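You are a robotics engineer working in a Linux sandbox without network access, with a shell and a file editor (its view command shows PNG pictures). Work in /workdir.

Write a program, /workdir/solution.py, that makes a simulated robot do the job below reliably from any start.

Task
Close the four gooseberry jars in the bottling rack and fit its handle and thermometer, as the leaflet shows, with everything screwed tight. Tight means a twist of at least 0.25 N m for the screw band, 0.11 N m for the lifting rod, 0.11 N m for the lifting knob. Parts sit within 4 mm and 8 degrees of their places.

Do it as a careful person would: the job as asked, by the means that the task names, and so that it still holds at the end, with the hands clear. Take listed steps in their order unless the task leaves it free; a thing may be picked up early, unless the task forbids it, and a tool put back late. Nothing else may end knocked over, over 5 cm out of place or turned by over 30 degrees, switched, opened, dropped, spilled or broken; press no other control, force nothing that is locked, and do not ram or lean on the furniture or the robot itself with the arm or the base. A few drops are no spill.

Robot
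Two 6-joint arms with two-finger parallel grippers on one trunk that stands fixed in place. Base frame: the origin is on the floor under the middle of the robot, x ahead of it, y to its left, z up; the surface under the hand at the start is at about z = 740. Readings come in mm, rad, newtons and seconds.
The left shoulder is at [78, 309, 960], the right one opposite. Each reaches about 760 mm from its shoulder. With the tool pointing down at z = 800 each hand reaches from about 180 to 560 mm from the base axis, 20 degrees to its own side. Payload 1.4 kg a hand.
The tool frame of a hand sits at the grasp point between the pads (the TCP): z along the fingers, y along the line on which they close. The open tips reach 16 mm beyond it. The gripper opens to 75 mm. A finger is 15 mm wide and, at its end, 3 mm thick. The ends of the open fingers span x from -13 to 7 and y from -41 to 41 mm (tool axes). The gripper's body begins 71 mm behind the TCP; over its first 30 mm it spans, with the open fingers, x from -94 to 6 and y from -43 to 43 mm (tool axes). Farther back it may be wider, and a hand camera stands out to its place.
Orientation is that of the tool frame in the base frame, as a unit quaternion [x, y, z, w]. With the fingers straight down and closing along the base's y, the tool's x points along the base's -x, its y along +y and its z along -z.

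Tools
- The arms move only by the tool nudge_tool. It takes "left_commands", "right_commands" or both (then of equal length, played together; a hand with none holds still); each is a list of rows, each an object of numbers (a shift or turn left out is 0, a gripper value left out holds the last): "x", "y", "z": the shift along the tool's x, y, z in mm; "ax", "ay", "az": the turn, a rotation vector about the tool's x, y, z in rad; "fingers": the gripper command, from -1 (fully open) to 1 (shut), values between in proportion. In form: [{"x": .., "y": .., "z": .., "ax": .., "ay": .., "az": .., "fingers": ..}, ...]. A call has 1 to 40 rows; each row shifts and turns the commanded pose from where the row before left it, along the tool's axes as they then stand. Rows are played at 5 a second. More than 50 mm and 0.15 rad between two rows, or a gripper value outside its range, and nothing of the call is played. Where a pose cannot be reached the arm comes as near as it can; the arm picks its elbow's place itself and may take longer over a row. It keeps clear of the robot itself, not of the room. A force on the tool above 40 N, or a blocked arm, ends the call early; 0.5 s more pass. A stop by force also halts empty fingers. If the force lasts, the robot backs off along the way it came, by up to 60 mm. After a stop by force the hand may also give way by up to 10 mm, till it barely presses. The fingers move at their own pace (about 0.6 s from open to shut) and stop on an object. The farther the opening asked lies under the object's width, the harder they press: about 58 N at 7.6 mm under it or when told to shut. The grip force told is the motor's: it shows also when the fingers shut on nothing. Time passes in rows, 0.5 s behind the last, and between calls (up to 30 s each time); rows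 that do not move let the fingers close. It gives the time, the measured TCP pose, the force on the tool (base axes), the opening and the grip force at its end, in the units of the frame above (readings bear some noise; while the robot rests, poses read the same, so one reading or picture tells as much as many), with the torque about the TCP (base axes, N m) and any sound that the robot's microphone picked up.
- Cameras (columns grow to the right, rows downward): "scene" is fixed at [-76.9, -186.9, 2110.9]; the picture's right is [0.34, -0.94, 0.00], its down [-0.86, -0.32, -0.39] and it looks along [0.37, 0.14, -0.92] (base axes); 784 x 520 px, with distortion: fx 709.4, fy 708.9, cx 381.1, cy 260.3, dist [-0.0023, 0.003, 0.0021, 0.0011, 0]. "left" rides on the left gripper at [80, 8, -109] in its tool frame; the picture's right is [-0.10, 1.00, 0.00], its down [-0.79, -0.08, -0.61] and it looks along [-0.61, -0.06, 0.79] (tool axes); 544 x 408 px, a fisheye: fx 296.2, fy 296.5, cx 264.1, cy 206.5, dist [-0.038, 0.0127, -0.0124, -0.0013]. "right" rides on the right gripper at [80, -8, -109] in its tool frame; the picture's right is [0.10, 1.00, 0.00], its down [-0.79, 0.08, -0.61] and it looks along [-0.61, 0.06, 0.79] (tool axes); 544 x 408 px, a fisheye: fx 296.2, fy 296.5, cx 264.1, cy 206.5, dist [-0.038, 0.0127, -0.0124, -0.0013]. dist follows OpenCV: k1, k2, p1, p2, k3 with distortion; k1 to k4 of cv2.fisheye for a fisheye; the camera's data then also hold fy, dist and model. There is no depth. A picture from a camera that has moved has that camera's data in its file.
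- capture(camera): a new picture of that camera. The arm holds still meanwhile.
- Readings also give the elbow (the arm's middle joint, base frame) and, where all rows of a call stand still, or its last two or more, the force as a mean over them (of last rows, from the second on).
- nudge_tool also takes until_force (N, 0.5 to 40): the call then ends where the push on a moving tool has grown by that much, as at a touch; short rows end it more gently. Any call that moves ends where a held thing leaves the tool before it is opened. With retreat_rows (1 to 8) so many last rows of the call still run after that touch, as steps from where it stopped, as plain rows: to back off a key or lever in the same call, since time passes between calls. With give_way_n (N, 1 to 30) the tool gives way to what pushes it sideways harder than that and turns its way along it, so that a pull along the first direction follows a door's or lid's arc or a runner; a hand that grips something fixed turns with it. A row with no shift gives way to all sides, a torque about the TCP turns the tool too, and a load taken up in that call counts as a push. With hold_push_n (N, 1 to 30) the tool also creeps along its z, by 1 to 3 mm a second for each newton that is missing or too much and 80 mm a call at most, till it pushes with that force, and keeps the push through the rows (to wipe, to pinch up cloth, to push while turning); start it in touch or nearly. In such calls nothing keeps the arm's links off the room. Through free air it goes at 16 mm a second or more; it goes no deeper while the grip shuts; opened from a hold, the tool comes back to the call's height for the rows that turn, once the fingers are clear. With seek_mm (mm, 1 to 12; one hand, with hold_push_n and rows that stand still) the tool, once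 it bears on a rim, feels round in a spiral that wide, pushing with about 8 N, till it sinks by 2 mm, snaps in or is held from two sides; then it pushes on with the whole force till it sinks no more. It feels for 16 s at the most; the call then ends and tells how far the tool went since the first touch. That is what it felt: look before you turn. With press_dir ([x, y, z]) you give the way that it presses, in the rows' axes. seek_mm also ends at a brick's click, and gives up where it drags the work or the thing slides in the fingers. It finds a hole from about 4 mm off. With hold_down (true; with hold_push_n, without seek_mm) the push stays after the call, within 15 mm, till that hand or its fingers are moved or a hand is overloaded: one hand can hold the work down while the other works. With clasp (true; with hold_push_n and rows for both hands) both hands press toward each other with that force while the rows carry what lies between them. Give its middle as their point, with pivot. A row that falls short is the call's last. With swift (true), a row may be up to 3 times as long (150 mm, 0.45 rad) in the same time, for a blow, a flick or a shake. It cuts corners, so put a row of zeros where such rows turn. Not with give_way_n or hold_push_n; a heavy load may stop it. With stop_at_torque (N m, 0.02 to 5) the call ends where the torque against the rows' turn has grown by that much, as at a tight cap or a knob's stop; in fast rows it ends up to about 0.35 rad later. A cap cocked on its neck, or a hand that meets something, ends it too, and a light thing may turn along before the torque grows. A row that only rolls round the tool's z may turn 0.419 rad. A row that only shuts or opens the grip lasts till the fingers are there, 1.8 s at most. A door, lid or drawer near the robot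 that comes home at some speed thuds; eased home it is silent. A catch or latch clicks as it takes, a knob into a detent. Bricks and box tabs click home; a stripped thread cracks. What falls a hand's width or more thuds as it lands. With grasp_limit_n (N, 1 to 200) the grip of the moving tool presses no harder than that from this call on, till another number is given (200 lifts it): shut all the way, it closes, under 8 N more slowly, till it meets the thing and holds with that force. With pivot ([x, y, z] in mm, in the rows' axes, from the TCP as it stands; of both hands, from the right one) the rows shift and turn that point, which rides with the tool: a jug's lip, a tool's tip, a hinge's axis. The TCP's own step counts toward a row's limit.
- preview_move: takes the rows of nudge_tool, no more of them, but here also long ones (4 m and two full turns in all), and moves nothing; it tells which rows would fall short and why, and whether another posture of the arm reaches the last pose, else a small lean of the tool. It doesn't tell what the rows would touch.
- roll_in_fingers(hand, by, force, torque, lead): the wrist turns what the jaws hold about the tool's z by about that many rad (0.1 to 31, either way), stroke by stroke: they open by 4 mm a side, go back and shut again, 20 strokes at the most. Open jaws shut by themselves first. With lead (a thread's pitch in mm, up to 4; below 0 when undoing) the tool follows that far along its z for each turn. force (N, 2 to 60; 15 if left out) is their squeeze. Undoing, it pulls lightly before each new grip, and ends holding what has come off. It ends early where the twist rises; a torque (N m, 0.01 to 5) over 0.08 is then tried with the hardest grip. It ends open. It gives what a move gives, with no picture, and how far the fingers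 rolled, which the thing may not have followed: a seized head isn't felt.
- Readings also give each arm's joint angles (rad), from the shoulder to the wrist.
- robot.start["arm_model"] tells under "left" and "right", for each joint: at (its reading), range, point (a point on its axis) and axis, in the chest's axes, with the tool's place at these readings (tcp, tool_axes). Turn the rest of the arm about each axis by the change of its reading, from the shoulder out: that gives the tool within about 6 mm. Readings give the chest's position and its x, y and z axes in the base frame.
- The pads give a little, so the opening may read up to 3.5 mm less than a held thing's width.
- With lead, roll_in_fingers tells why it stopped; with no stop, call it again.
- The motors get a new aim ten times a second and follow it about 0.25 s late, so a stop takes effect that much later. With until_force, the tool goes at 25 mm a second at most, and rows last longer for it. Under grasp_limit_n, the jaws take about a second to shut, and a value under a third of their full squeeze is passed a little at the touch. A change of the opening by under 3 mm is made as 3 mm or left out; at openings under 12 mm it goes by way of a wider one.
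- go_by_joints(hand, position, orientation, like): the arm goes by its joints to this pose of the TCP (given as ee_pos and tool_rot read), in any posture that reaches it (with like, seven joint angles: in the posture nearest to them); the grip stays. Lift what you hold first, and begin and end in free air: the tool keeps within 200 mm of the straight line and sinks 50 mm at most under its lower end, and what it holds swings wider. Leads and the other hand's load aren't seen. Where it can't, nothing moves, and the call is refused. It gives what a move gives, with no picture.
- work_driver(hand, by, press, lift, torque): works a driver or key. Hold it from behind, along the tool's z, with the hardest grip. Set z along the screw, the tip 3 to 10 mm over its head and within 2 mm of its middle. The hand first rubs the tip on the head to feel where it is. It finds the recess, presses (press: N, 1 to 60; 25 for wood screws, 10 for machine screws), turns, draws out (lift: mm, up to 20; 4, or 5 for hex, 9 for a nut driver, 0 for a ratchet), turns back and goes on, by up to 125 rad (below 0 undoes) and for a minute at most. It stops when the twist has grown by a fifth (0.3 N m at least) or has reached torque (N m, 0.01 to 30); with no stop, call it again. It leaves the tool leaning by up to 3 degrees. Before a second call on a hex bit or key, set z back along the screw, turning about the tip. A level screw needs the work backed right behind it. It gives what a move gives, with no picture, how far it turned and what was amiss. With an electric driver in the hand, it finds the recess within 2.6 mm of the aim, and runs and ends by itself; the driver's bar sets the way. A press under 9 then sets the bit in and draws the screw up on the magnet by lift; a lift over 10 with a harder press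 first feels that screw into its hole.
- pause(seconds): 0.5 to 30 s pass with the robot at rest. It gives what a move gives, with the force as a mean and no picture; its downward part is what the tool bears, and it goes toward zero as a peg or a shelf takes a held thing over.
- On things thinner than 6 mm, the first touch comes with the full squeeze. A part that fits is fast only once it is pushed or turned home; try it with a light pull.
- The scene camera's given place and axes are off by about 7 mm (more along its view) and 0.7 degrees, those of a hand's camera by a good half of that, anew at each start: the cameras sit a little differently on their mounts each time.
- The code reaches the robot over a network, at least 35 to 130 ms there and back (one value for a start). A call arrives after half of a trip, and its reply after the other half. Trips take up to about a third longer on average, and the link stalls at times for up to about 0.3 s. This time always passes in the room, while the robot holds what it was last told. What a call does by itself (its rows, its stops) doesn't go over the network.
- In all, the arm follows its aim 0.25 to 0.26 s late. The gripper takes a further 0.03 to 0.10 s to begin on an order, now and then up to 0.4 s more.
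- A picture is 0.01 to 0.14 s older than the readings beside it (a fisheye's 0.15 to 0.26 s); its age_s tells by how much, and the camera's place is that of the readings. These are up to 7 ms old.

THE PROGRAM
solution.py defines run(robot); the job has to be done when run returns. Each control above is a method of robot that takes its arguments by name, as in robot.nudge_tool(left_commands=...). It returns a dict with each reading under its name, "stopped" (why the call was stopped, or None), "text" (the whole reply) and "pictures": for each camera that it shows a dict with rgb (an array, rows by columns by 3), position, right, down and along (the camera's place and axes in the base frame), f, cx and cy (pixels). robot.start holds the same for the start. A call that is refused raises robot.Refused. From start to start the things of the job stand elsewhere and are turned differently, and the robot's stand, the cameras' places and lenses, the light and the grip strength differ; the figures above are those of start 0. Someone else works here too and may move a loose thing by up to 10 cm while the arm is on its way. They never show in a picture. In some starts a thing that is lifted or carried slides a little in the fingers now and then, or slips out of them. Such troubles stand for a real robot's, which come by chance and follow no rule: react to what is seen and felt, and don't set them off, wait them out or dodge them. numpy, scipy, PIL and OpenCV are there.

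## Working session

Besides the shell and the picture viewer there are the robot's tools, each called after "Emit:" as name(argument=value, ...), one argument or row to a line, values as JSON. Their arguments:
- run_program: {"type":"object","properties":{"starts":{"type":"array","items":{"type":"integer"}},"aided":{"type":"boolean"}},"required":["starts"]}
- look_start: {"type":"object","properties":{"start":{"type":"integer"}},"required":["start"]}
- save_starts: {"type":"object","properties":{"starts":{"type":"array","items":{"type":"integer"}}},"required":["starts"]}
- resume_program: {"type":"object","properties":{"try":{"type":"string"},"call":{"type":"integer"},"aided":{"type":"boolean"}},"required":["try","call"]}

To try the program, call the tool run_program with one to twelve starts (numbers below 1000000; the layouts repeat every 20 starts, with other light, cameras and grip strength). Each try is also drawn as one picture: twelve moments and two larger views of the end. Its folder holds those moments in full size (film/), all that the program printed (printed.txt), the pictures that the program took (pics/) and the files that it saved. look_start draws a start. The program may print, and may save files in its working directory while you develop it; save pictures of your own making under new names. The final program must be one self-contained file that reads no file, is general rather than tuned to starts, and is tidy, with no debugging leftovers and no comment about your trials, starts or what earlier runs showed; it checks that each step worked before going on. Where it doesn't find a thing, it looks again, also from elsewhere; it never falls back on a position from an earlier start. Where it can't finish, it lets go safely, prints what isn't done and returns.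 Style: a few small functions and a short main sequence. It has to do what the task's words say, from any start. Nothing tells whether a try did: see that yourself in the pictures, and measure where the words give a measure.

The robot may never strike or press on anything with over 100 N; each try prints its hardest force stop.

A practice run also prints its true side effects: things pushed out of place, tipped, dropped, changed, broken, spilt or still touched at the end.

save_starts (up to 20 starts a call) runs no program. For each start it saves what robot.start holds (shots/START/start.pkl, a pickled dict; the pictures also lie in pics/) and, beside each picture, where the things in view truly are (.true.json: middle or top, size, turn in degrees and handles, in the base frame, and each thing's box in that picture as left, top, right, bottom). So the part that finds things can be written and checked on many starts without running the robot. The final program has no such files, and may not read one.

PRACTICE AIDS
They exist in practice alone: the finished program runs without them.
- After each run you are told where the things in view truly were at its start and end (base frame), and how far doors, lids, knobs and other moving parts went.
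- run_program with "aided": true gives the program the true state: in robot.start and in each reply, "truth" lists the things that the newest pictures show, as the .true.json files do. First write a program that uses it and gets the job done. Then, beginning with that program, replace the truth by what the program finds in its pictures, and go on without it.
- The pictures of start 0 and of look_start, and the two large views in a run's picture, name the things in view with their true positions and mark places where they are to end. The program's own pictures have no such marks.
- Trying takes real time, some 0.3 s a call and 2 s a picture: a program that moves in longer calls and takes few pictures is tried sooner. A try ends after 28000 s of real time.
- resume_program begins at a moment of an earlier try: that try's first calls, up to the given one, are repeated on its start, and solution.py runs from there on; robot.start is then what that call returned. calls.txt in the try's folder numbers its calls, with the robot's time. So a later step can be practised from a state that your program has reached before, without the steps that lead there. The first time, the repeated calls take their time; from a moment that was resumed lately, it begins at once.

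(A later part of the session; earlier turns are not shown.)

```bash
cd /workdir && cat src/c_hand.py src/e_parts.py; cat dev/hooks.py; cat dev/rep.py
```

```text
# ---------------------------------------------------------------- the hand's shape

# Slices of a finger: z, the x of its slanted edge, its thickness. Its straight edge is at x = 6.
FINGER = np.array([[15.5, -4.2, 2.6], [8, -11.5, 4], [0, -19, 5.4], [-11, -29, 7.4], [-20, -37.5, 11.3], [-30, -47, 15.5],
                   [-40, -60, 19.7], [-52, -92, 23], [-66, -94, 24]])


def finger_slices(width, side):
    """Corners of each slice of one finger, in the tool's frame."""
    return np.array([[[x, side * (width / 2 + y), z] for x in (6, back) for y in (0, thick)] for z, back, thick in FINGER])


def block(xs, ys, zs):
    return np.array(list(itertools.product(xs, ys, zs)), float)


def hand_shape(width):
    """Points over the fingers, the gripper's body, the camera and the wrist, in the tool's frame."""
    fingers = np.concatenate([finger_slices(width, side) for side in (-1, 1)]).reshape(-1, 2, 2, 3)
    between = [fingers[:, 0] + share * (fingers[:, 1] - fingers[:, 0]) for share in np.linspace(0, 1, 5)]
    camera = block(*[(-15, 0, 15)] * 3) @ turn([0, -0.66, 0]).T + [80, 0, -109]
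    return np.vstack([np.reshape(between, (-1, 3)), block(range(-94, 7, 20), range(-50, 51, 20), [-64]),
                      camera + [0, 8, 0], camera - [0, 8, 0], block([22, 40, 58], [-16, 0, 16], [-108]),
                      block([6], range(-42, 43, 21), [-80, -100]),
                      block([-90, -44, 0], [-42, 0, 42], [-90, -120, -160, -200, -240])])


def hand_points(poses, shape):
    return shape @ np.swapaxes(poses[..., :3, :3], -1, -2) + poses[..., None, :3, 3]


def hide(view, points, margin):
    """Take the hull of some points out of the view's free pixels."""
    hull = cv2.convexHull(np.int32(np.round(view.pixels(points))))
    cv2.fillConvexPoly(view.free, hull, 0)
    cv2.polylines(view.free, [hull], True, 0, 2 * margin)


def hide_hand(view, width):
    for side in (-1, 1):
        slices = carry(view.tool, finger_slices(width, side))
        for index in range(len(slices) - 1):
            hide(view, slices[index:index + 2].reshape(-1, 3), 3 + index // 2)
    for y in range(-50, 50, 20):
        hide(view, carry(view.tool, block([-94, 6], [y, y + 20], [-63, -80, -100, -130])), 6)


def finger_outline(eye):
    """The open fingers' silhouette."""
    corners = np.array([[6, 16, -31.6], [6, 7.4, -11], [6, 2.6, 15.5], [6, 0, 15.5], [-4.2, 0, 15.6], [-46, 0, -30]])
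    sides = [(0, 1, 0, 10), (0, 1, 0, 14), (0, 0, 1, 3), (0, -1, 0, 4), (0, -1, 0, 24)]
    edges = [segment(*(corners[i:i + 2] + [0, OPEN / 2, 0]) * mirror, np.multiply(side[:3], mirror), BRIGHT, side[3])
             for mirror in ([1, 1, 1], [1, -1, 1]) for i, side in enumerate(sides)]
    return sum(edges[1:], edges[0])


def seat_camera(chain, views):
    """Work out how the camera sits on the hand from where the fingers show in all its views."""
    view = copy.copy(views[0])
    view.rgb, view.pose, view.free = np.median([v.rgb for v in views], 0), chain.mount, np.ones_like(view.free)
    edges, shifts = finger_outline(None), block(*[range(-16, 17, 2)] * 3)
    moved, normals = view.pixels(edges.points + shifts[:, None]), edges.drawn(view, np.eye(4))[1]
    steps = step_sizes(view.colours(moved + 2 * normals) - view.colours(moved - 2 * normals), edges.change)
    start = frame(shifts[np.tanh(steps / 40).mean(1).argmax()])
    fit = fit_pose([view], start, finger_outline, [4, 4, 4, 0.3, 0.3, 0.3], (6, 4, 3, 2, 2), pivot=view.eye)
    if fit.share < 0.5:
        raise Trouble("a camera does not see its fingers")
    chain.seat = inverse(fit.pose) @ chain.mount


# ---------------------------------------------------------------- the parts' shapes

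ANY = np.zeros(3)
RED = np.array([1, -1, 0.0]) / 1.4


class Kind:
    """A part as a stack of cylinders (radius, bottom, top), with its tint against wood and other marked edges.

    Above the height smooth the stack stands for a rounded shape, of which only the silhouette shows.
    It may be found with any of its leans (degrees); rests tells at which leans it may be let go, and how it then settles.
    A slender part either stands upright or lies, and is easily knocked over."""

    def __init__(self, name, stack, **traits):
        self.name, self.stack = name, np.array(stack, float)
        self.tint, self.marks, self.smooth, self.rests, self.slender = ANY, None, np.inf, {0: 0}, False
        vars(self).update(traits, bulk=np.array(traits.get("bulk", stack), float))
        self.radius, self.length = self.bulk[:, 0].max(), self.bulk[-1, 2]
        self.hull = np.vstack([radius * compass(12) + z * UP for radius, *ends in self.bulk for z in ends])
        self.size = len(self.outline(np.array([100, 0, 200])).points)

    def crosses(self, points, rays):
        """Whether rays from points run into the stack."""
        radius, bottom, top = self.stack.T[:, :, None]
        square, half = (rays[:, :2] ** 2).sum(1) + 1e-9, (points * rays)[:, :2].sum(1)
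        root = half ** 2 - square * ((points[:, :2] ** 2).sum(1) - (radius - 0.1) ** 2)
        side = (-half + np.sqrt(np.maximum(root, 0)) * [[[-1]], [[1]]]) / square
        ends = (np.array([bottom + 0.1, top - 0.1]) - points[:, 2]) / (rays[:, 2] + 1e-9)
        return (np.minimum(side[1], ends.max(0)) > np.maximum(np.maximum(side[0], ends.min(0)), 0) + 1e-6).any(0)

    def outline(self, eye):
        """The edges that show from an eye (in the part's frame)."""
        rows = []
        for radius, bottom, top in self.stack:
            out = compass(int(radius * 1.6) + 8)
            rows += [np.hstack([radius * out + z * UP, np.cross(UP, out), out + up * UP]) for z, up in ((bottom, -1), (top, 1))]
            graze = np.arccos(min(radius / (np.hypot(*eye[:2]) + 1e-9), 1))
            for angle in np.arctan2(eye[1], eye[0]) + np.array([-graze, graze]):
                out = np.array([np.cos(angle), np.sin(angle), 0])
                rows += [np.r_[radius * out + z * UP, UP, out] for z in np.arange(bottom + 2, top - 1, 4 / np.sin(graze + 0.01))]
        points, along, across = np.split(np.vstack(rows), 3, 1)
        sight = unit(eye - points)
        outer = ~self.crosses(points, -sight)
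        edges = Edges(points, along, across, -self.tint * outer[:, None])
        edges = edges[~self.crosses(points, sight) & (outer | (points[:, 2] < self.smooth))]
        return edges + self.marks(eye) if self.marks else edges


def opening(radius, height, change, side=1):
    """Marks for a hole in a part's top (side 1) or bottom (side -1)."""
    edges = circle(height * UP, radius, change, int(radius * 1.6) + 8)
    return lambda eye: edges[:None if side * (eye[2] - height) > 15 else 0]


def flats(eye):
    """Marks for the jar's six sides."""
    edges = hexagon(0 * UP, 26, ANY) + hexagon(48 * UP, 26, ANY)
    edges = edges[facing(edges, eye) > 0]
    out = np.repeat(compass(6), 8, 0)
    corners = Edges(30 * out + np.tile(np.linspace(4, 44, 8), 6)[:, None] * UP, UP, np.cross(UP, out), ANY)
    return edges + corners[(unit(eye * [1, 1, 0]) * out).sum(1) > -0.45]


def neck(eye):
    """Marks for the jar's neck, and for its contents, which show through the glass only from the side."""
    aside, steep = unit(np.cross(UP, eye)), unit(eye - 30 * UP)[2]
    lines = [(21.8, 55, 68, 4)] + [(22.2, 4, 40, 9)] * int(abs(steep) < 0.75)
    sides = [segment(radius * out + low * UP, radius * out + high * UP, out, ANY, count)
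             for radius, low, high, count in lines for out in (aside, -aside)]
    base = circle(4 * UP, 22, ANY, 40)
    return sum(sides, circle(68.8 * UP, 21.6, ANY, 44) + base[(steep < 0.6) & ((eye[2] < 0) | (base.points[:, :2] @ eye[:2] > 0))])


JAR = Kind("jar", [(22, 47.6, 48), (12.8, 48, 61.1)], tint=-RED, marks=neck, bulk=[(28, 0, 48), (21.7, 48, 73)],
           count=4, middle=30, leans=(0, 14, 90, 110), rests={0: 0, 90: 90})
RING = Kind("ring", [(21.9, 0, 3.5)], tint=RED, marks=opening(16.7, 3.5, RED), count=4, middle=2, leans=(0, 25))
LID = Kind("lid", [(20.9, 7.3, 11.2), (11.6, 11.2, 20.8)], tint=-RED, bulk=[(12.5, 0, 7), (21.5, 7, 11), (12, 11, 22)],
           count=4, middle=12, leans=(0, 25))
BAND = Kind("band", [(25.5, 0, 19.5)], marks=opening(14.7, 20.5, BRIGHT), count=4, middle=15, leans=(0, 15))
THERMOMETER = Kind("thermometer", [(6.85, 0, 124.3), (8.1, 124.3, 141.4)], count=1, middle=133, leans=(0,),
                   rests={0: 0, 90: 90}, slender=True)
ROD = Kind("rod", [(7.9, 0, 14.5), (6, 14.5, 87), (9.85, 87, 109), (3.7, 109, 120.8)], count=1, middle=112, leans=(0,),
           rests={0: 0, 90: 90}, slender=True)
KNOB = Kind("knob", [(10.6, 0, 16), (18.4, 16, 28), (15, 28.3, 30), (11, 28.3, 31.6), (6, 28.3, 33)], smooth=28.1,
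            marks=opening(4.2, 0, BRIGHT, -1), count=1, middle=20, leans=(0, 180, 90, 62), rests={0: 0, 90: 90, 105: 90})
KINDS = (JAR, RING, LID, BAND, THERMOMETER, ROD, KNOB)

FLATS = Kind("flats", [(22, 3, 47.5)], marks=flats)
HOLDER = Kind("holder", [(17, 0, 31)], middle=15)
PUCK = Kind("puck", [(19.5, -12, 0), (16, 0, 4)], middle=0)
POCKET = Kind("pocket", [(33, 0, RIM)], middle=14)
TUBE = Kind("sleeve", [(10, 6, 50)], marks=opening(7, 50, BRIGHT), middle=50)
STUD = Kind("stud", [(8, 6, 19.5), (3.7, 19.5, 33)], middle=33)
# ---- development tracing
import os,re,traceback,io
cv2.setNumThreads(1)
np.set_printoptions(precision=1,suppress=True,linewidth=200)
TAP=None;SCENE=None;LASTFIT=[]
START=int(re.search(r'start(\d+)',os.getcwd()).group(1)) if 'start' in os.getcwd() else -1
TRACE=open('trace.txt','w') if START>=0 else None
def log(*a): _print(f'{TAP.n:4d} {TAP.clock:5.0f}',*a,flush=True,file=TRACE)
import builtins;_print=builtins.print
def print(*a): log('>>>',*a)
def dg(a,b): g=gap(a,b);return f'{g[:3]}{np.degrees(g[3:])}'
def hook(f):
    name=f.__name__.rstrip('_');orig=globals()[name];globals()[name]=lambda *a,**k:f(orig,*a,**k)
_look=Arm.look
def _look2(self):
    v=_look(self);v.n=TAP.n
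    TAP.put(dict(kind='view',side=self.side,pose=v.pose,tool=v.tool,angles=v.angles,width=float(self.width),errors=self.chain.errors,mount=self.chain.true_mount(),tag=traceback.extract_stack()[-2].name))
    return v
Arm.look=_look2
_send=Arm.send
def _send2(self,rows,**o):
    r=_send(self,rows,**o);t=self.reply['text']
    extra=[l for l in t.split('\n') if 'sound' in l]
    if extra or not r and 'torque grew' not in t: log('   !',self.side,self.reply['stopped'],extra,[l[:150] for l in t.split('\n') if 'reach' in l],self.pose[:3,3])
    return r
Arm.send=_send2
def note(what,**k): TAP.put(dict(kind='note',what=what,**k))
def truth(kind,place):
    l=[t for t in TAP.truth or [] if kind.name in t['name'] and np.hypot(*(np.array(t['centre'][:2])-place[:2]))<30]
    return ' '.join(f"truth{t['centre']}{t['foot_top_z'][0]} y{t['yaw']} t{t['tilt']}" for t in l)
@hook
def fit_pose_(o,*a,**k):
    f=o(*a,**k);LASTFIT.append(f);del LASTFIT[:-10];return f
@hook
def get_bearings_(o,s):
    o(s);log('rack',s.rack[:2,3],round(heading(s.rack),1),'cpu',round(time.process_time()),' '.join(f'{t.kind.name[:3]}({t.place[0]:.0f},{t.place[1]:.0f},{lean(t.pose):.0f})' for t in s.loose))
LASTMATCH=[]
@hook
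def best_match_(o,V,*a):
    r=o(V,*a);LASTMATCH[:]=[[v.n for v in V],round(float(r[0]),2),r[1][:3,3],round(lean(r[1]))];return r
@hook
def take_stock_(o,s,V):
    n=len(s.loose);o(s,V)
    if n: log('STOCK',' '.join(f'{t.kind.name[:3]}({t.place[0]:.0f},{t.place[1]:.0f},{lean(t.pose):.0f})' for t in s.loose[n:]))
@hook
def put_down_(o,s,arm,end):
    t=arm.load;o(s,arm,end);log('  PUT DOWN',t.kind.name,t.place,f'lean {lean(t.pose):.0f}')
@hook
def inspect_(o,s,arm,t):
    p=t.place;n=TAP.n
    try: V=o(s,arm,t)
    except Trouble: note('inspect',part=t.kind.name,pose=t.pose,ok=False,views=LASTMATCH[0]);log('inspect FAIL',t.kind.name,p,LASTMATCH[1:],truth(t.kind,p));raise
    note('inspect',part=t.kind.name,pose=t.pose,ok=True,views=[v.n for v in V])
    log('inspect',t.kind.name,arm.side[0],t.pose[:3,3],f'lean {lean(t.pose):.1f} yaw {wrapped(heading(t.pose),60):.0f} moved',t.place-p,f'score {LASTMATCH[1]} elbow {V[0].angles[2]:.2f} {V[1].angles[2]:.2f}',truth(t.kind,t.place));return V
@hook
def refine_(o,V,t,*a,**k):
    p=t.pose@frame(t.kind.middle*UP);r=o(V,t,*a,**k);note('refine',part=t.kind.name,pose=t.pose,views=[v.n for v in V],by=traceback.extract_stack()[-3].name,score=r)
    log('  refine',dg(p,t.pose@frame(t.kind.middle*UP)),f'score {r:.2f} share {LASTFIT[-1].share:.2f}',truth(t.kind,t.place));return r
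@hook
def reach_for_(o,s,arm,t,hold,grasp,V):
    o(s,arm,t,hold,grasp,V);log('  at',arm.side[0],f'pitch {180-lean(grasp):.0f}',dg(t.pose@grasp,arm.pose),'F',arm.force)
@hook
def let_go_(o,arm,hold):
    if not arm.load: log('  let go w',arm.width)
    o(arm,hold)
@hook
def take_(o,s,leg,t,V):
    log('  leg',leg.arm.side[0],'hold',HOLDS[t.kind].index(leg.hold),f'cost {leg.cost:.1f} to',leg.end[:3,3]);o(s,leg,t,V)
@hook
def check_load_(o,arm,*a):
    P=frame(arm.hold.height*UP);h=arm.held
    try: v=o(arm,*a)
    except Trouble: log('  load lost w',arm.width);raise
    note('load',part=arm.load.kind.name,pose=arm.load.pose,views=[v.n],held=arm.held)
    log('  load w',arm.width,'pad',carry(arm.held,arm.hold.height*UP),dg(h@P,arm.held@P),f'share {LASTFIT[-1].share:.2f}',truth(arm.load.kind,arm.load.place));return v
@hook
def aim_at_(o,s,v,seat):
    o(s,v,seat);note('aim',part=seat.kind.name,pose=shifted(seat.base.pose,seat.shift),views=[v.n]);log('  aim',seat.pose[:3,3],seat.shift,f'share {LASTFIT[-1].share:.2f}')
PLAIN=[]
@hook
def plainness_(o,V,k,p):
    r=o(V,k,p);PLAIN[:]=[r,p,V];return r
@hook
def check_seated_(o,arm,t,*a):
    try: o(arm,t,*a)
    finally: note('seated',part=t.kind.name,pose=PLAIN[1],views=[v.n for v in PLAIN[2]],score=PLAIN[0]);log(f'  seated {PLAIN[0]:.2f}',(PLAIN[1]-t.pose)[:3,3],truth(t.kind,t.place))
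_grip=Arm.grip
def _grip2(self,*a,**k):
    _grip(self,*a,**k)
    if traceback.extract_stack()[-2].name=='centre_ring': log('  neck w',self.width)
Arm.grip=_grip2
@hook
def press_(o,arm,goal,h):
    m=gap(goal,arm.pose)[:3];r=o(arm,goal,h);log(f'   press {h:.0f} from',m,'to',gap(goal,arm.pose)[:3],'F',arm.force,'w',arm.width);return r
STROKES=[]
@hook
def stroke_(o,arm,poses,hold,tw):
    f=arm.follow;info=[]
    def follow(p,**k):
        z=arm.pose[2,3];r=f(p,**k)
        if 'stop_at_torque' in k: info.append(f'{arm.pose[2,3]-z:.1f}/{float(arm.torque[2]):.2f}')
        return r
    arm.follow=follow
    try: r=o(arm,poses,hold,tw)
    finally: del arm.follow
    STROKES.append(f"{r[0]:.0f}{'S' if r[1] else ''}:{info[0]}");return r
@hook
def tighten_(o,*a):
    del STROKES[:]
    try: return o(*a)
    finally: log('  strokes',' '.join(STROKES))
@hook
def widest_stroke_(o,*a):
    r=o(*a);log('  stroke',r[0].side[0],f'pitch {180-lean(r[1][0]):.0f} n {len(r[1])}');return r
@hook
def rack_moved_(o,s,v):
    r=o(s,v);f=LASTFIT[-1];log('  rack',dg(s.rack,f.pose),f'share {f.share:.2f} count {f.count:.0f}');return r
@hook
def find_rack_(o,s,arm):
    p=s.rack;o(s,arm);log('  RACK found',dg(p,s.rack),[round(f.share,2) for f in LASTFIT[-4:]])
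class Pick(pickle.Pickler):
    def persistent_id(s,x):
        if x is TAP: return 'tap'
        if isinstance(x,Kind): return 'kind:'+x.name
def state(s): return dict(rack=s.rack,spots=s.spots,flats=s.flats,loose=[(t.kind.name,t.pose) for t in s.loose],fixed=[(t.kind.name,t.pose) for t in s.fixed],arms={a.side:dict(errors=a.chain.errors,seat=a.chain.seat,sag=a.sag,way=a.way,slack=a.slack,aim=a.aim) for a in s.arms})
@hook
def install_(o,s,seat):
    note('state',part=seat.kind.name,**state(s));log('==',seat.kind.name,'cpu',round(time.process_time()))
    if seat.kind.name in SKIP.get(START,SKIP.get(None,())): return
    try: o(s,seat)
    except Trouble as e:
        log('FAILED',e)
        if not GO_ON: raise
SKIP={};GO_ON=True
@hook
def run_(o,robot):
    global TAP
    TAP=Tap(robot);o(TAP);log('end cpu',round(time.process_time()))
def restore(robot,run,n):
    """scene as it was at the state note of an earlier try"""
    global TAP
    L=readlog(run);d=[d for d in L if d['kind']=='note' and d['what']=='state' and d['n']==n][0]
    class R:
        start=L[0]['reply'];Refused=robot.Refused
        def __getattr__(s,k): return getattr(robot,k)
    TAP=Tap(R());s=Scene(TAP);K={k.name:k for k in globals().values() if isinstance(k,Kind)}
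    s.rack=d['rack'];s.spots=d['spots'];s.flats=d.get('flats',d['spots']);s.loose=[Thing(K[k],p) for k,p in d['loose']];s.fixed=[Thing(K[k],p) for k,p in d['fixed']]
    r=TAP.pause(seconds=.5)
    for a in s.arms:
        e=d['arms'][a.side];a.note(r);a.chain.errors=e['errors'];a.chain.seat=e['seat'];a.sag,a.way,a.slack,a.aim=e['sag'],e['way'],e['slack'],e['aim']
    return s
"""rep.py NNN [max lines a start] : short digest of each trace"""
import sys,glob,re
M=int(sys.argv[2]) if len(sys.argv)>2 else 14
for d in sorted(glob.glob(f'/workdir/runs/{sys.argv[1]}_start*'),key=lambda d:int(d.split('start')[1])):
    L=open(d+'/trace.txt').read().split('\n');print('##',d.split('_')[-1],L[-2][:40] if len(L)>1 else '');k='';out=[];seen=set()
    for l in L:
        m=re.search(r'== (\w+)',l)
        if m: k=m.group(1)
        if re.search(r'>>>|FAIL|STOCK|RACK|sound|!',l) or ('PUT DOWN' in l and k!='ring'):
            if l in seen: continue
            seen.add(l);out.append('  '+k[:4]+' '+re.sub(r'\s+',' ',l).replace('Trying again: ','').replace('; the commanded pose is now the measured one','').replace('[] ','')[:170])
    print('\n'.join(out[:M]+([f'  ...{len(out)-M} more'] if len(out)>M else [])))
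```

```bash
cd /workdir && cat src/f_find.py
```

```text
# ---------------------------------------------------------------- finding the parts

def doubled(directions):
    x, y = np.moveaxis(directions, -1, 0)
    return np.stack([x * x - y * y, 2 * x * y], -1)


def grain(colours, sharpness=0):
    """The direction of the edges in a picture as a doubled angle, up to 1 in size."""
    slopes = np.stack([cv2.Sobel(np.log(colours + 20), -1, 1 - k, k) / 8 for k in (0, 1)], 3)
    angles = doubled(slopes).sum(2)
    size = np.linalg.norm(angles, axis=2) + 1e-9
    return angles * ((size / maximum_filter(size, 3)) ** sharpness / (size + 0.0015))[..., None]


def hues(view, pixels):
    """How much redder and how much bluer than the view's wood some pixels are."""
    wood = view.pixels(table_grid(20, TABLE, view.eye * [0, 1, 0] + [480, 0, 0], (150, 200)))
    ratios = [np.log(view.colours(p) + 12) @ np.float32([[1, 0], [-1, -1], [0, 1]]) for p in (pixels, wood[view.shows(wood)])]
    return np.moveaxis(ratios[0] - np.median(ratios[1], 0), -1, 0) if len(ratios[1]) else np.zeros((2, *pixels.shape[:-1]))


def roundness(view, pixels):
    return grain(view.colours(pixels))


def greenness(view, pixels):
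    red, blue = hues(view, pixels)
    return (np.clip((-red - 0.45 * blue - 0.08) / 0.15, 0, 1) * (red > -0.24))[..., None]


def redness(view, pixels):
    return np.clip(hues(view, pixels)[0] - 0.4, 0, 0.5)[..., None]


def greyness(view, pixels):
    return np.clip(hues(view, pixels)[1], 0, 0.3)[..., None]


def steepness(view, pixels):
    colours = cv2.GaussianBlur(np.log(view.colours(pixels) + 20), (0, 0), 2.2)
    return np.sqrt(sum(cv2.Sobel(colours, -1, 1 - k, k) ** 2 for k in (0, 1)).sum(2, keepdims=True))


def mosaic(views, cue, height):
    """A grid over the table at a height, and what the views together show of a cue there."""
    grid = table_grid(2, TABLE + height, (470, 0), (270, 680))
    total, weight = 0, 0.3
    for view in views:
        pixels = view.pixels(grid)
        trust = cv2.erode(np.float32(view.shows(pixels)), None, iterations=5 if cue is steepness else 1)
        trust = trust * (300 / np.linalg.norm(grid - view.eye, axis=2)) ** 3
        total, weight = total + trust[..., None] * cue(view, pixels), weight + trust
    return grid, total / weight[..., None]


def places(views, cue, height, inner, outer):
    """Places at a height where the views agree on a cue between two radii, the plainest first."""
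    grid, shown = mosaic(views, cue, height)
    around = table_grid(2, 0, (0, 0), (outer, outer))[..., 1::-1]
    radius = np.linalg.norm(around, axis=2, keepdims=True)
    kernel = (radius >= inner) * (radius <= outer) / (radius + 4)
    kernel = kernel / kernel.sum() * (doubled(unit(around)) if cue is roundness else 1)
    score = sum(cv2.filter2D(shown[..., k], -1, kernel[..., k]) for k in range(shown.shape[2]))
    peaks = (score == maximum_filter(score, outer + 1)) & (score > 0.01)
    return sorted(zip(score[peaks], grid[peaks]), key=lambda peak: -peak[0])[:60]


def bars(views):
    """Places and directions of grey bars on the table, such as a lying rod makes, the plainest first."""
    (grid, edges), grey = mosaic(views, roundness, 16), mosaic(views, greyness, 16)[1][..., 0]
    around, ways, scores = table_grid(2, 0, (0, 0), (50, 50)), compass(36)[:18], []
    for way, aside in zip(ways, np.cross(UP, ways)):
        strips = [(np.abs(around @ way) < 50) * (np.abs(around @ aside - offset) < 6) for offset in (0, -19, 19)]
        shown = grey + edges @ doubled(aside[1::-1]) / 10
        middle, *flanks = (cv2.filter2D(shown, -1, strip / strip.sum()) for strip in strips)
        scores.append(middle - np.maximum(*flanks))
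    score = np.max(scores, 0) * (np.abs(grid[..., 1]) < 620)
    peaks = (score == maximum_filter(score, 31)) & (score > 0.04)
    order = np.argsort(-score[peaks])[:5]
    return zip(score[peaks][order], grid[peaks][order], ways[np.argmax(scores, 0)[peaks][order]])


def plain_spots(views):
    """Places in front of the robot round which no edge of a board or of anything else shows."""
    grid, shown = mosaic(views, steepness, 5)
    edges = cv2.dilate(np.float32(shown), cv2.getStructuringElement(cv2.MORPH_ELLIPSE, (35, 35)))[::10, ::10]
    spots = grid[::10, ::10]
    near = (np.abs(spots[..., 0] - 420) < 150) & (np.abs(spots[..., 1]) < 480)
    return spots[near & (edges < np.percentile(edges[near], 25))]


def tint_at(views, place):
    """How much redder and bluer a place is than what lies around it."""
    rings = [place + np.vstack([r * compass(24) for r in radii]) for radii in ((7, 13, 17, 19), (36, 46, 56))]
    return np.mean([hues(v, v.pixels(rings[0])).mean(1) - np.median(hues(v, v.pixels(rings[1])), 1) for v in views], 0)


def nearest_views(views, place, count):
    around = place + 25 * compass(6)
    showing = [view for view in views if view.shows(view.pixels(around)).sum() > 4]
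    return sorted(showing, key=lambda view: np.linalg.norm(view.eye - place))[:count]


def crowding(points, normals):
    """How many edge points lie along with each one; edges that fall together in a picture count once."""
    apart = points[:, None] - points
    return np.exp(-(apart * normals).sum(2) ** 2 / 4 - (apart ** 2).sum(2) / 25).sum(1)


def rim_of(pixels, count=40):
    """Evenly spaced pixels round the hull of some others."""
    corners = cv2.convexHull(np.float32(pixels))[:, 0]
    corners = np.vstack([corners, corners[:1]])
    lengths = np.r_[0, np.cumsum(np.linalg.norm(np.diff(corners, axis=0), axis=1))]
    return np.stack([np.interp(np.arange(count) / count * lengths[-1], lengths, side) for side in corners.T], 1)


CONTENTS = [np.vstack([(radius + grown) * compass(12) + (z + grown * end) * UP for radius, z, end in ((22, 4, -1), (22, 48, 1), (13, 61, 1))])
            for grown in (-4, 4)]


def green_contrast(view, pose, moves):
    """How much greener a view is just inside the outline of a jar's contents than just outside, for some moves in pixels."""
    inside, outside = (sample(view.green, rim_of(view.pixels(carry(pose, points))) + moves[:, :, None]).mean(2) for points in CONTENTS)
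    return inside - 0.7 * outside


def slide(views, kind, pose, shifts=np.zeros((1, 3)), every=1):
    """How well the views show a part at a pose, for each of some shifts; a view may be 2 mm out."""
    total = np.zeros(len(shifts))
    for view in views:
        edges = kind.outline(carry(inverse(pose), view.eye))[::every]
        middle = carry(pose, edges.points.mean(0))
        pitch = max(view.focal[0] / np.linalg.norm(middle - view.eye), 0.8)
        moves = (view.pixels(middle + shifts) - view.pixels(middle)) / pitch
        half = np.ceil(np.abs(moves).max(0)) + 2
        grid = pitch * table_grid(1, 0, (0, 0), half)[..., :2]
        pixels, normals = edges.drawn(view, pose)
        weights = np.minimum(2.8 / crowding(pixels / pitch, normals), every) / kind.size
        scores = np.tensordot(sample(view.grain, pixels + grid[:, :, None]), doubled(normals) * weights[:, None])
        scores -= 0.12 * view.shows(pixels) @ weights
        if kind is JAR:
            scores += 0.25 * green_contrast(view, pose, grid)
        total = total + sample(np.float32(maximum_filter(scores, 3)), (moves + half)[:, ::-1])
    return total / max(len(views), 1)


def likeness(views, kind, pose):
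    return slide(views, kind, pose)[0]


def plainness(views, kind, pose):
    """How sure it is that the views show a part at a pose: its edges run the right way and lie in the right place."""
    share = fit_pose(views, pose, kind.outline, [0.3] * 6, (2,), kind.middle * UP).share
    return np.sqrt(max(likeness(views, kind, pose), 0) * share)


def attitudes(lean, lying=40):
    """Ways to stand or lie with this lean."""
    count = 1 if lean % 180 == 0 else lying if 45 < lean < 135 else 10
    return [spin(360 * i / count) @ turn([np.radians(lean), 0, 0]) for i in range(count)]


def resting(kind, axes, place, level):
    """The part's pose with its blob over a place and its lowest point on a level."""
    pose = frame(place - axes @ (kind.middle * UP), axes)
    return shifted(pose, (level - carry(pose, kind.hull)[:, 2].min()) * UP)


SHIFTS = block(np.arange(-14, 15, 2), np.arange(-14, 15, 2), np.arange(-12, 17, 2))
SMALL_SHIFTS = block(*[range(-4, 5, 2)] * 3)
STANDING = [2, 2, 0.5, 0.01, 0.01, 0.01]


def levelled(views, kind, poses):
    """Where a part nearly stands on the table, a board or a puck: its poses, fitted anew as standing there."""
    standing = {}
    for pose, level in itertools.product(poses, (TABLE, BOARD, PUCK_TOP)[:3 if kind is RING else 2]):
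        if abs(level - pose[2, 3]) < 9 and lean(pose) < 35:
            standing.setdefault(level, resting(kind, spin(heading(pose)), carry(pose, kind.middle * UP), level))
    return [fit_pose(views, pose, kind.outline, STANDING, (5, 4, 3, 2, 2)).pose for pose in standing.values()]


def best_shift(views, kind, pose, shifts):
    """The best score and pose of a part among some shifts of a pose."""
    scores = slide(views, kind, pose, shifts, 2)
    return scores.max(), shifted(pose, shifts[scores.argmax()])


def best_of(trials):
    return max(trials, key=lambda trial: trial[0])


def tipped(views, kind, pose):
    """A part's pose, tipped about its middle step by step while the views show it better."""
    best, middle = best_shift(views, kind, pose, SMALL_SHIFTS), frame(kind.length / 2 * UP)
    for step in np.array([11, 11, 11, 5, 5]) * min(1, 70 / kind.length):
        tips = [best[1] @ middle @ frame(axes=turn(np.radians(step) * axis)) @ inverse(middle) for axis in compass(4)]
        best = best_of([best] + [best_shift(views, kind, tip, SMALL_SHIFTS) for tip in tips])
    return best[1]


def fitted(views, kind, pose):
    """A part's pose, fitted from a rough one."""
    if kind.slender and lean(pose) < 35:
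        pose, tilt = shifted(frame(carry(pose, kind.middle * UP)), -kind.middle * UP), 0.01
    else:
        pose, tilt = tipped(views, kind, pose), 8
    return fit_pose(views, pose, kind.outline, [4, 4, 4, tilt, tilt, tilt], (5, 4, 3, 2), kind.middle * UP).pose


def best_match(views, kind, poses):
    """The best score and pose of a part near any of some poses; standing level is the likeliest."""
    ranked = [pose for _, pose in sorted((best_shift(views, kind, pose, SHIFTS) for pose in poses), key=lambda trial: -trial[0])]
    leans = [round(lean(pose)) for pose in ranked]
    best = [pose for index, pose in enumerate(ranked) if index < 3 or leans[index] not in leans[:index]]
    poses = [fitted(views, kind, pose) for pose in best]
    trials = [(plainness(views, kind, pose), pose) for pose in poses + levelled(views, kind, sorted(best + poses, key=lean))]
    return max(trials, key=lambda trial: trial[0] * (1.22 if lean(trial[1]) < 0.1 else 1))


def starts(kind, place, level=TABLE + 8):
    """The ways in which a part may rest at a place."""
    return [resting(kind, axes, place, level) for lean in kind.leans for axes in attitudes(lean)]


class Thing:
    def __init__(self, kind, pose):
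        self.kind, self.pose, self.doubts = kind, pose, 0

    @property
    def place(self):
        return carry(self.pose, self.kind.middle * UP)

    @property
    def top(self):
        return carry(self.pose, self.kind.hull)[:, 2].max()

    def covers(self, points):
        """How far points are outside the part (below 0: inside)."""
        local = carry(inverse(self.pose), points)[..., None, :]
        radius, bottom, top = self.kind.bulk.T
        out, over = np.hypot(local[..., 0], local[..., 1]) - radius, np.abs(local[..., 2] - (bottom + top) / 2) - (top - bottom) / 2
        return (np.hypot(np.maximum(out, 0), np.maximum(over, 0)) + np.minimum(np.maximum(out, over), 0)).min(-1)


LOW = (roundness, 24, 8, 28)
SEARCHES = {  # where to look, how many places to try, and the limits of the tint there
    RING: (LOW, 6, (0.05, -0.2), (1, 1)),
    LID: (LOW, 6, (-1, -0.12), (-0.07, 1)),
    BAND: (LOW, 7, (-0.1, -1), (1, 0.08)),
    JAR: ((greenness, 35, 0, 24), 6, (-1, -1), (0.15, 0.03)),
    THERMOMETER: ((redness, 143, 0, 10), 2, (-9, -9), (9, 9)),
    ROD: ((roundness, 118, 3, 12), 6, (-9, -9), (9, 9)),
    KNOB: (LOW, 10, (-0.08, -0.4), (0.3, 0.12))}


STANDS = {RING: (PUCK, PUCK_TOP), THERMOMETER: (HOLDER, BOARD)}


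def in_rack(rack, place):
    return np.abs(carry(inverse(rack), place)[:2]).max() < 88


def find_fallen(views, kind):
    """Scores and guesses for a slender part that has fallen over."""
    for strength, place, way in bars(views):
        poses = [frame(place + shift * axis, turn(np.cross(UP, axis) * np.pi / 2)) for axis in (way, -way) for shift in (-85, -60, -35)]
        score, pose = best_match(nearest_views(views, place, 4), kind, poses)
        yield score + strength, Thing(kind, pose)


def find_things(views, rack, wanted, taken, ruled_out):
    """The wanted number of each kind, as far as the views show them away from the rack, places taken and false finds."""
    maps, things = functools.cache(lambda cue: places(views, *cue)), []

    def untried(kind, place):
        return all(np.linalg.norm((place - other.place) * [1, 1, 0.25]) > 12 for other in ruled_out if other.kind is kind)

    def vacant(kind, place):
        others = [other for other in things + taken if other.kind is not STANDS.get(kind, [None])[0]]
        near = [np.hypot(*(place - other.place)[:2]) < other.kind.radius + min(kind.radius - 4, 12) for other in others]
        return untried(kind, place) and not in_rack(rack, place) and not any(near)

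    def lacking(kind):
        return sum(thing.kind is kind for thing in things) < wanted[kind]

    def accept(thing):
        if lacking(thing.kind) and (untried if thing.kind.slender and lean(thing.pose) > 35 else vacant)(thing.kind, thing.place):
            things.append(thing)

    for kind, (cue, tries, low, high) in SEARCHES.items():
        trials = []
        for strength, place in maps(cue) if wanted[kind] else []:
            near = nearest_views(views, place, 8) if vacant(kind, place) else []
            if near and np.all((low < tint_at(near, place)) & (tint_at(near, place) < high)):
                score, pose = best_match(near[:5], kind, starts(kind, place))
                trials.append((score + strength / 2, Thing(kind, pose)))
                if score > 0.36:
                    accept(trials[-1][1])
            if len(trials) == tries or not lacking(kind):
                break
        if kind.slender and lacking(kind) and any(other.kind is kind for other in ruled_out):
            trials += find_fallen(views, kind)
        for score, thing in sorted(trials, key=lambda trial: -trial[0]):
            if score > 0.1:
                accept(thing)
        taken = taken + [Thing(HOLDER, thing.pose) for thing in things if thing.kind is kind is THERMOMETER]
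    return things
```

```bash
cd /workdir && cat src/b_arm.py; cat dev/sub.py
```

```text
# ---------------------------------------------------------------- arms

JOINTS = [0, 1, 3, 4, 5, 6]
PLAY = np.radians([0.14, 0.02, 0.02, 0.02, 0.05, 0.02])
DRAG = np.array([1.5, 4, 2, 1.5, 1.5, 1.5]) * 1e-3
STILL = np.array([1.2, 1.5, 2.5, 4, 4, 4]) * 1e-3
ROW_KEYS = ("x", "y", "z", "ax", "ay", "az")
OPEN = 75.0
STRAIGHT, BENT = 0.48, 0.87  # the elbow's limit, and the angle under which the hand swings on after a move

# A chain's errors: joint offsets, the camera's seat, the joints' give under weight, a shift of the whole.
ERROR_MEAN = np.r_[np.radians([0, -1.35, 0, 0, 0, 0]), np.zeros(6), np.radians([0.08, 0.09, 0.52, 0.62]), np.zeros(3)]
ERROR_SPREAD = np.r_[np.radians([0.6, 0.6, 0.6, 3, 2, 2.7]), [0.3] * 3, np.radians([0.22] * 3),
                     np.radians([0.02, 0.03, 0.06, 0.08]), [6.0] * 3]
TIPS = np.array([3.0, 0, 10])


def turns(axis, angles):
    """Rotation matrices about one axis."""
    cross = np.cross(np.eye(3), axis)
    angles = np.asarray(angles)[..., None, None]
    return np.eye(3) + np.sin(angles) * cross + (1 - np.cos(angles)) * (cross @ cross)


def angle_about(axis, a, b):
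    return np.arctan2(np.cross(a, b) @ axis, (a * b).sum(-1) - (a @ axis) * (b @ axis))


def apply(matrices, vectors):
    return (matrices @ vectors[..., None])[..., 0]


class Chain:
    """An arm's kinematics, as read and as they truly are."""

    def __init__(self, start, side):
        model, chest = start["arm_model"][side], np.array(start["chest position"])
        self.rest = np.array(model["at"])[JOINTS]
        self.low, self.high = np.array(model["range"])[JOINTS].T
        self.low[2] = STRAIGHT
        self.points = np.array(model["point"])[JOINTS] + chest
        self.axes = unit(np.array(model["axis"])[JOINTS])
        self.tool = frame(model["tcp"] + chest, squared(np.transpose(model["tool_axes"])))
        self.seat = self.mount = inverse(self.tool) @ camera_pose(start["pictures"][side])
        self.wrist = self.points[4] + self.axes[4] * ((self.points[5] - self.points[4]) @ self.axes[4])
        self.errors = ERROR_MEAN.copy()

    def links(self, angles):
        """Tool poses, and each joint's place and axis, for one or many postures."""
        axes, origin = np.eye(3), np.zeros(3)
        places, lines = [], []
        for j, (point, axis) in enumerate(zip(self.points, self.axes)):
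            place = origin + axes @ point
            axes = axes @ turns(axis, angles[..., j] - self.rest[j])
            origin = place - axes @ point
            places.append(origin + axes @ point)
            lines.append(axes @ axis)
        return frame(origin, axes) @ self.tool, np.stack(places, -2), np.stack(lines, -2)

    def solve(self, poses):
        """Joint angles for one or many tool poses, and how far they keep from their ends (below 0: out of reach)."""
        moved = poses @ inverse(self.tool)
        base, shoulder, elbow, hinge = self.points[:4]
        first, side, fifth, sixth = self.axes[[0, 1, 4, 5]]
        wrist = apply(moved[..., :3, :3], self.wrist) + moved[..., :3, 3]
        swing = angle_about(first, self.wrist - base, wrist - base)
        back = turns(first, -swing)
        wrist, axes = apply(back, wrist - base) + base, back @ moved[..., :3, :3]
        sway = np.arcsin(np.clip((axes @ sixth) @ side, -1, 1)) - np.arcsin(sixth @ side)
        sway = sway * np.sign(np.cross(fifth, sixth) @ side)
        pitch = angle_about(side, turns(fifth, sway) @ sixth, axes @ sixth)
        roll = angle_about(sixth, fifth, (turns(fifth, -sway) @ turns(side, -pitch) @ axes) @ fifth)
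        span = wrist - turns(side, pitch) @ (self.wrist - hinge) - shoulder
        upper, fore = elbow - shoulder, hinge - elbow
        cosine = ((span * span).sum(-1) - upper @ upper - fore @ fore) / (2 * np.sqrt((upper @ upper) * (fore @ fore)))
        bend = np.arccos(np.clip(cosine, -1, 1)) - angle_about(side, upper, fore)
        lift = angle_about(side, upper + turns(side, bend) @ fore, span)
        angles = self.rest + np.stack([swing, lift, bend, pitch - lift - bend, sway, roll], -1)
        angles = wrapped(angles - (self.low + self.high) / 2, 2 * np.pi) + (self.low + self.high) / 2
        return angles, np.minimum(angles - self.low, self.high - angles).min(-1)

    def twist(self, angles, errors):
        """How far the joints truly stand from their readings."""
        tool, places, lines = self.links(angles)
        centres = np.concatenate([(places[..., 1:3, :] + places[..., 2:4, :]) / 2, places[..., 4:, :],
                                  (tool @ [-40, 0, -110, 1])[..., None, :3]], -2)
        weights = np.array([15, 14, 4.5, 4, 8]) * 1e-3
        twist = np.zeros(angles.shape) + errors[:6]
        for j in range(1, 5):
            lever = weights[j - 1:] @ (centres[..., j - 1:, :] - places[..., j:j + 1, :])
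            twist[..., j] += errors[11 + j] * (np.cross(UP, lever) * lines[..., j, :]).sum(-1)
        return twist

    def shift(self, errors):
        """The readings are about right where the hand works, whatever the joints' offsets."""
        return errors[16:] + self.tool[:3, 3] - self.links(self.rest + self.twist(self.rest, errors))[0][:3, 3]

    def true_tool(self, angles, errors=None):
        errors = self.errors if errors is None else errors
        return shifted(self.links(angles + self.twist(angles, errors))[0], self.shift(errors))

    def true_mount(self, errors=None):
        return nudged(frame(TIPS), (self.errors if errors is None else errors)[6:12]) @ shifted(self.seat, -TIPS)

    def readings_for(self, poses):
        """The joint readings at which the tool truly has these poses, and the room left to the joints' ends."""
        angles = self.solve(shifted(poses, -self.shift(self.errors)))[0]
        angles = angles - self.twist(angles, self.errors)
        reached = np.abs(self.true_tool(angles) - poses)[..., :3, 3].max(-1) < 1
        return angles, np.where(reached, self.solve(self.links(angles)[0])[1], -1)


def line(start, end, step=30.0, swing=6.0):
    """Poses along a straight move, at most step mm and swing degrees apart."""
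    whole = gap(start, end)
    count = int(max(np.linalg.norm(whole[:3]) / step, np.degrees(np.linalg.norm(whole[3:])) / swing)) + 1
    return np.array([nudged(start, whole * (i + 1) / count) for i in range(count)])


def grip_command(width):
    return float(np.clip(1 - 2 * width / OPEN, -1, 1))


class Arm:
    """One arm, moved and read in true poses. Its aim leads the joints by their sag and their drag."""

    def __init__(self, robot, side):
        self.robot, self.side, self.chain = robot, side, Chain(robot.start, side)
        self.angles, self.slack, self.sag, self.way = self.chain.rest, np.zeros(6), np.zeros(6), np.zeros(6)
        self.outward, self.tried = np.sign(self.chain.points[0, 1]), []
        self.load = self.hold = self.held = self.clamped = self.unsure = None
        self.note(robot.start)
        self.aim = self.read

    def note(self, reply):
        self.reply = reply
        self.width, self.force, self.torque, self.squeeze = (
            np.array(reply[f"{self.side}_{k}"]) for k in ("gripper_width", "contact_force", "ft_torque", "grasp_force"))
        self.note_pose(frame(reply[self.side + "_ee_pos"], Rotation.from_quat(reply[self.side + "_tool_rot"]).as_matrix()))

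    def note_pose(self, read):
        self.read = read
        self.pass_by(self.chain.solve(read)[0])

    def pass_by(self, angles):
        """Follow the play in the gears as the motors go to new angles."""
        self.slack = np.clip(self.slack - (angles - self.angles), -PLAY, PLAY)
        self.angles = angles

    @property
    def pose(self):
        return self.chain.true_tool(self.angles + self.slack)

    def check_grip(self):
        if abs(self.width - self.clamped) > 3:
            raise Trouble(f"the {self.load.kind.name} has slipped")

    def send(self, rows, **options):
        """Play rows; where the robot has moved the aim itself, take the aim anew from the readings."""
        self.note(self.robot.nudge_tool(**{self.side + "_commands": rows}, **options))
        halted = bool(self.reply["stopped"]) or "out of reach" in self.reply["text"]
        if halted or {"hold_push_n", "give_way_n"} & set(options):
            self.aim = self.read
        return not halted

    def rows_to(self, goals):
        rows = []
        for goal in goals:
            for pose in line(self.aim, goal, 49, 8.4):
                step = inverse(self.aim) @ pose
                rows.append(dict(zip(ROW_KEYS, np.r_[step[:3, 3], turn_of(step)].tolist())))
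                self.aim = pose
        return rows

    def follow_angles(self, postures, width=None, rest=0, **options):
        """Go through postures, a row each; False if the robot stopped short."""
        aims = []
        for last, posture in zip([self.angles + self.slack, *postures], postures):
            self.way = np.where(np.abs(posture - last) > STILL, np.sign(posture - last), self.way)
            aims.append(posture + self.sag + self.way * (DRAG + PLAY))
        elbows = np.minimum(np.vstack([self.angles, postures])[-8:, 2], BENT)
        rest += int(min(35 * np.ptp(elbows), 10)) if rest else 0
        rows = self.rows_to(self.chain.links(np.array(aims))[0]) + [{"x": 0.0} for _ in range(rest)]
        if width is not None:
            rows[0]["fingers"] = grip_command(width)
        for angles in postures[:-1] if np.abs(postures[-1] - self.angles).max() > 0.1 else ():
            self.pass_by(angles)
        return all(self.send(rows[i:i + 40], **options) for i in range(0, len(rows), 40))

    def postures(self, poses):
        angles, room = self.chain.readings_for(np.asarray(poses))
        if room.min() < -0.02:
            raise Trouble(f"the {self.side} hand cannot reach {np.round(poses[-1][:3, 3])}")
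        return angles

    def follow(self, poses, **options):
        return self.follow_angles(self.postures(poses), **options)

    def glide(self, pose, step=30.0, **options):
        """Move in a straight line."""
        return self.follow(line(self.pose, pose, step), **options)

    def swing_path(self, start, end):
        """Postures from one to another, easing in and out."""
        poses = self.chain.links(np.linspace(start, end, 5))[0]
        steps = np.array([gap(a, b) for a, b in zip(poses, poses[1:])])
        count = int(max(np.linalg.norm(steps[:, :3], axis=1).sum() / 36, np.linalg.norm(steps[:, 3:], axis=1).sum() / 0.115)) + 2
        pace = np.minimum(np.minimum(np.arange(count) + 0.6, count - 0.4 - np.arange(count)), 1.5)
        return start + np.cumsum(pace)[:, None] / pace.sum() * (end - start)

    def swing(self, pose, **options):
        """Move by the joints."""
        return self.follow_angles(self.swing_path(self.angles, self.postures([pose])[0]), **options)

    def trim(self):
        """In free air: learn the sag from how far the joints trail their aim."""
        trail = self.chain.solve(self.aim)[0] - self.angles - self.slack - self.way * (DRAG + PLAY)
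        self.sag = np.clip((self.sag + trail) / 2, -0.06, 0.06)

    def settle(self, pose, within=0.7, tries=5):
        """Correct the aim till the hand rests at a pose in free air; small errors of the wrist are left to the big joints."""
        for _ in range(tries):
            miss = gap(self.pose, pose)
            if np.linalg.norm(miss[:3]) < within and np.linalg.norm(miss[3:]) < 0.015:
                break
            self.trim()
            now = self.angles + self.slack
            tool, places, lines = self.chain.links(now)
            sweep = np.cross(lines, tool[:3, 3] - places).T
            move = self.postures([pose])[0] - now
            spared = np.where(np.abs(move[3:]) < 0.006, move[3:], 0)
            self.follow_angles([now + move + np.r_[np.linalg.solve(sweep[:, :3], sweep[:, 3:] @ spared), -spared]], rest=1)

    def lower(self, poses):
        """Go through poses in free air and correct the aim at each: joints that are on the move follow best."""
        for pose in poses:
            self.trim()
            self.glide(pose, step=7, rest=1)
            if self.pose[2, 3] > pose[2, 3] + 7:
                self.glide(over(self.pose, 25), step=10, rest=1)
                raise Blocked(f"the {self.side} hand has met something on its way down")
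        self.trim()

    def shape(self, width=OPEN):
        """Points over the hand and what it holds."""
        return np.vstack([hand_shape(self.width), carry(self.held, self.load.kind.hull)]) if self.load else hand_shape(width)

    def grip(self, width, **options):
        """Set the fingers and wait for them."""
        self.send([{"fingers": grip_command(width)}, {"x": 0.0}], **options)

    def wait(self, seconds):
        self.note(self.robot.pause(seconds=seconds))

    def look(self):
        picture = self.robot.capture(camera=self.side)["pictures"][self.side]
        self.note_pose(camera_pose(picture) @ inverse(self.chain.mount))
        view = View(picture, self.chain, self.angles + self.slack)
        hide_hand(view, self.width)
        return view
def sub(p,*pairs):
    s=open('/workdir/'+p).read()
    for a,b in zip(pairs[::2],pairs[1::2]):
        assert a in s,(p,a)
        s=s.replace(a,b)
    open('/workdir/'+p,'w').write(s)
def cut(p,a,b,new):
    s=open('/workdir/'+p).read();i=s.index(a);j=s.index(b,i) if b else len(s)
    open('/workdir/'+p,'w').write(s[:i]+new+s[j:])
```

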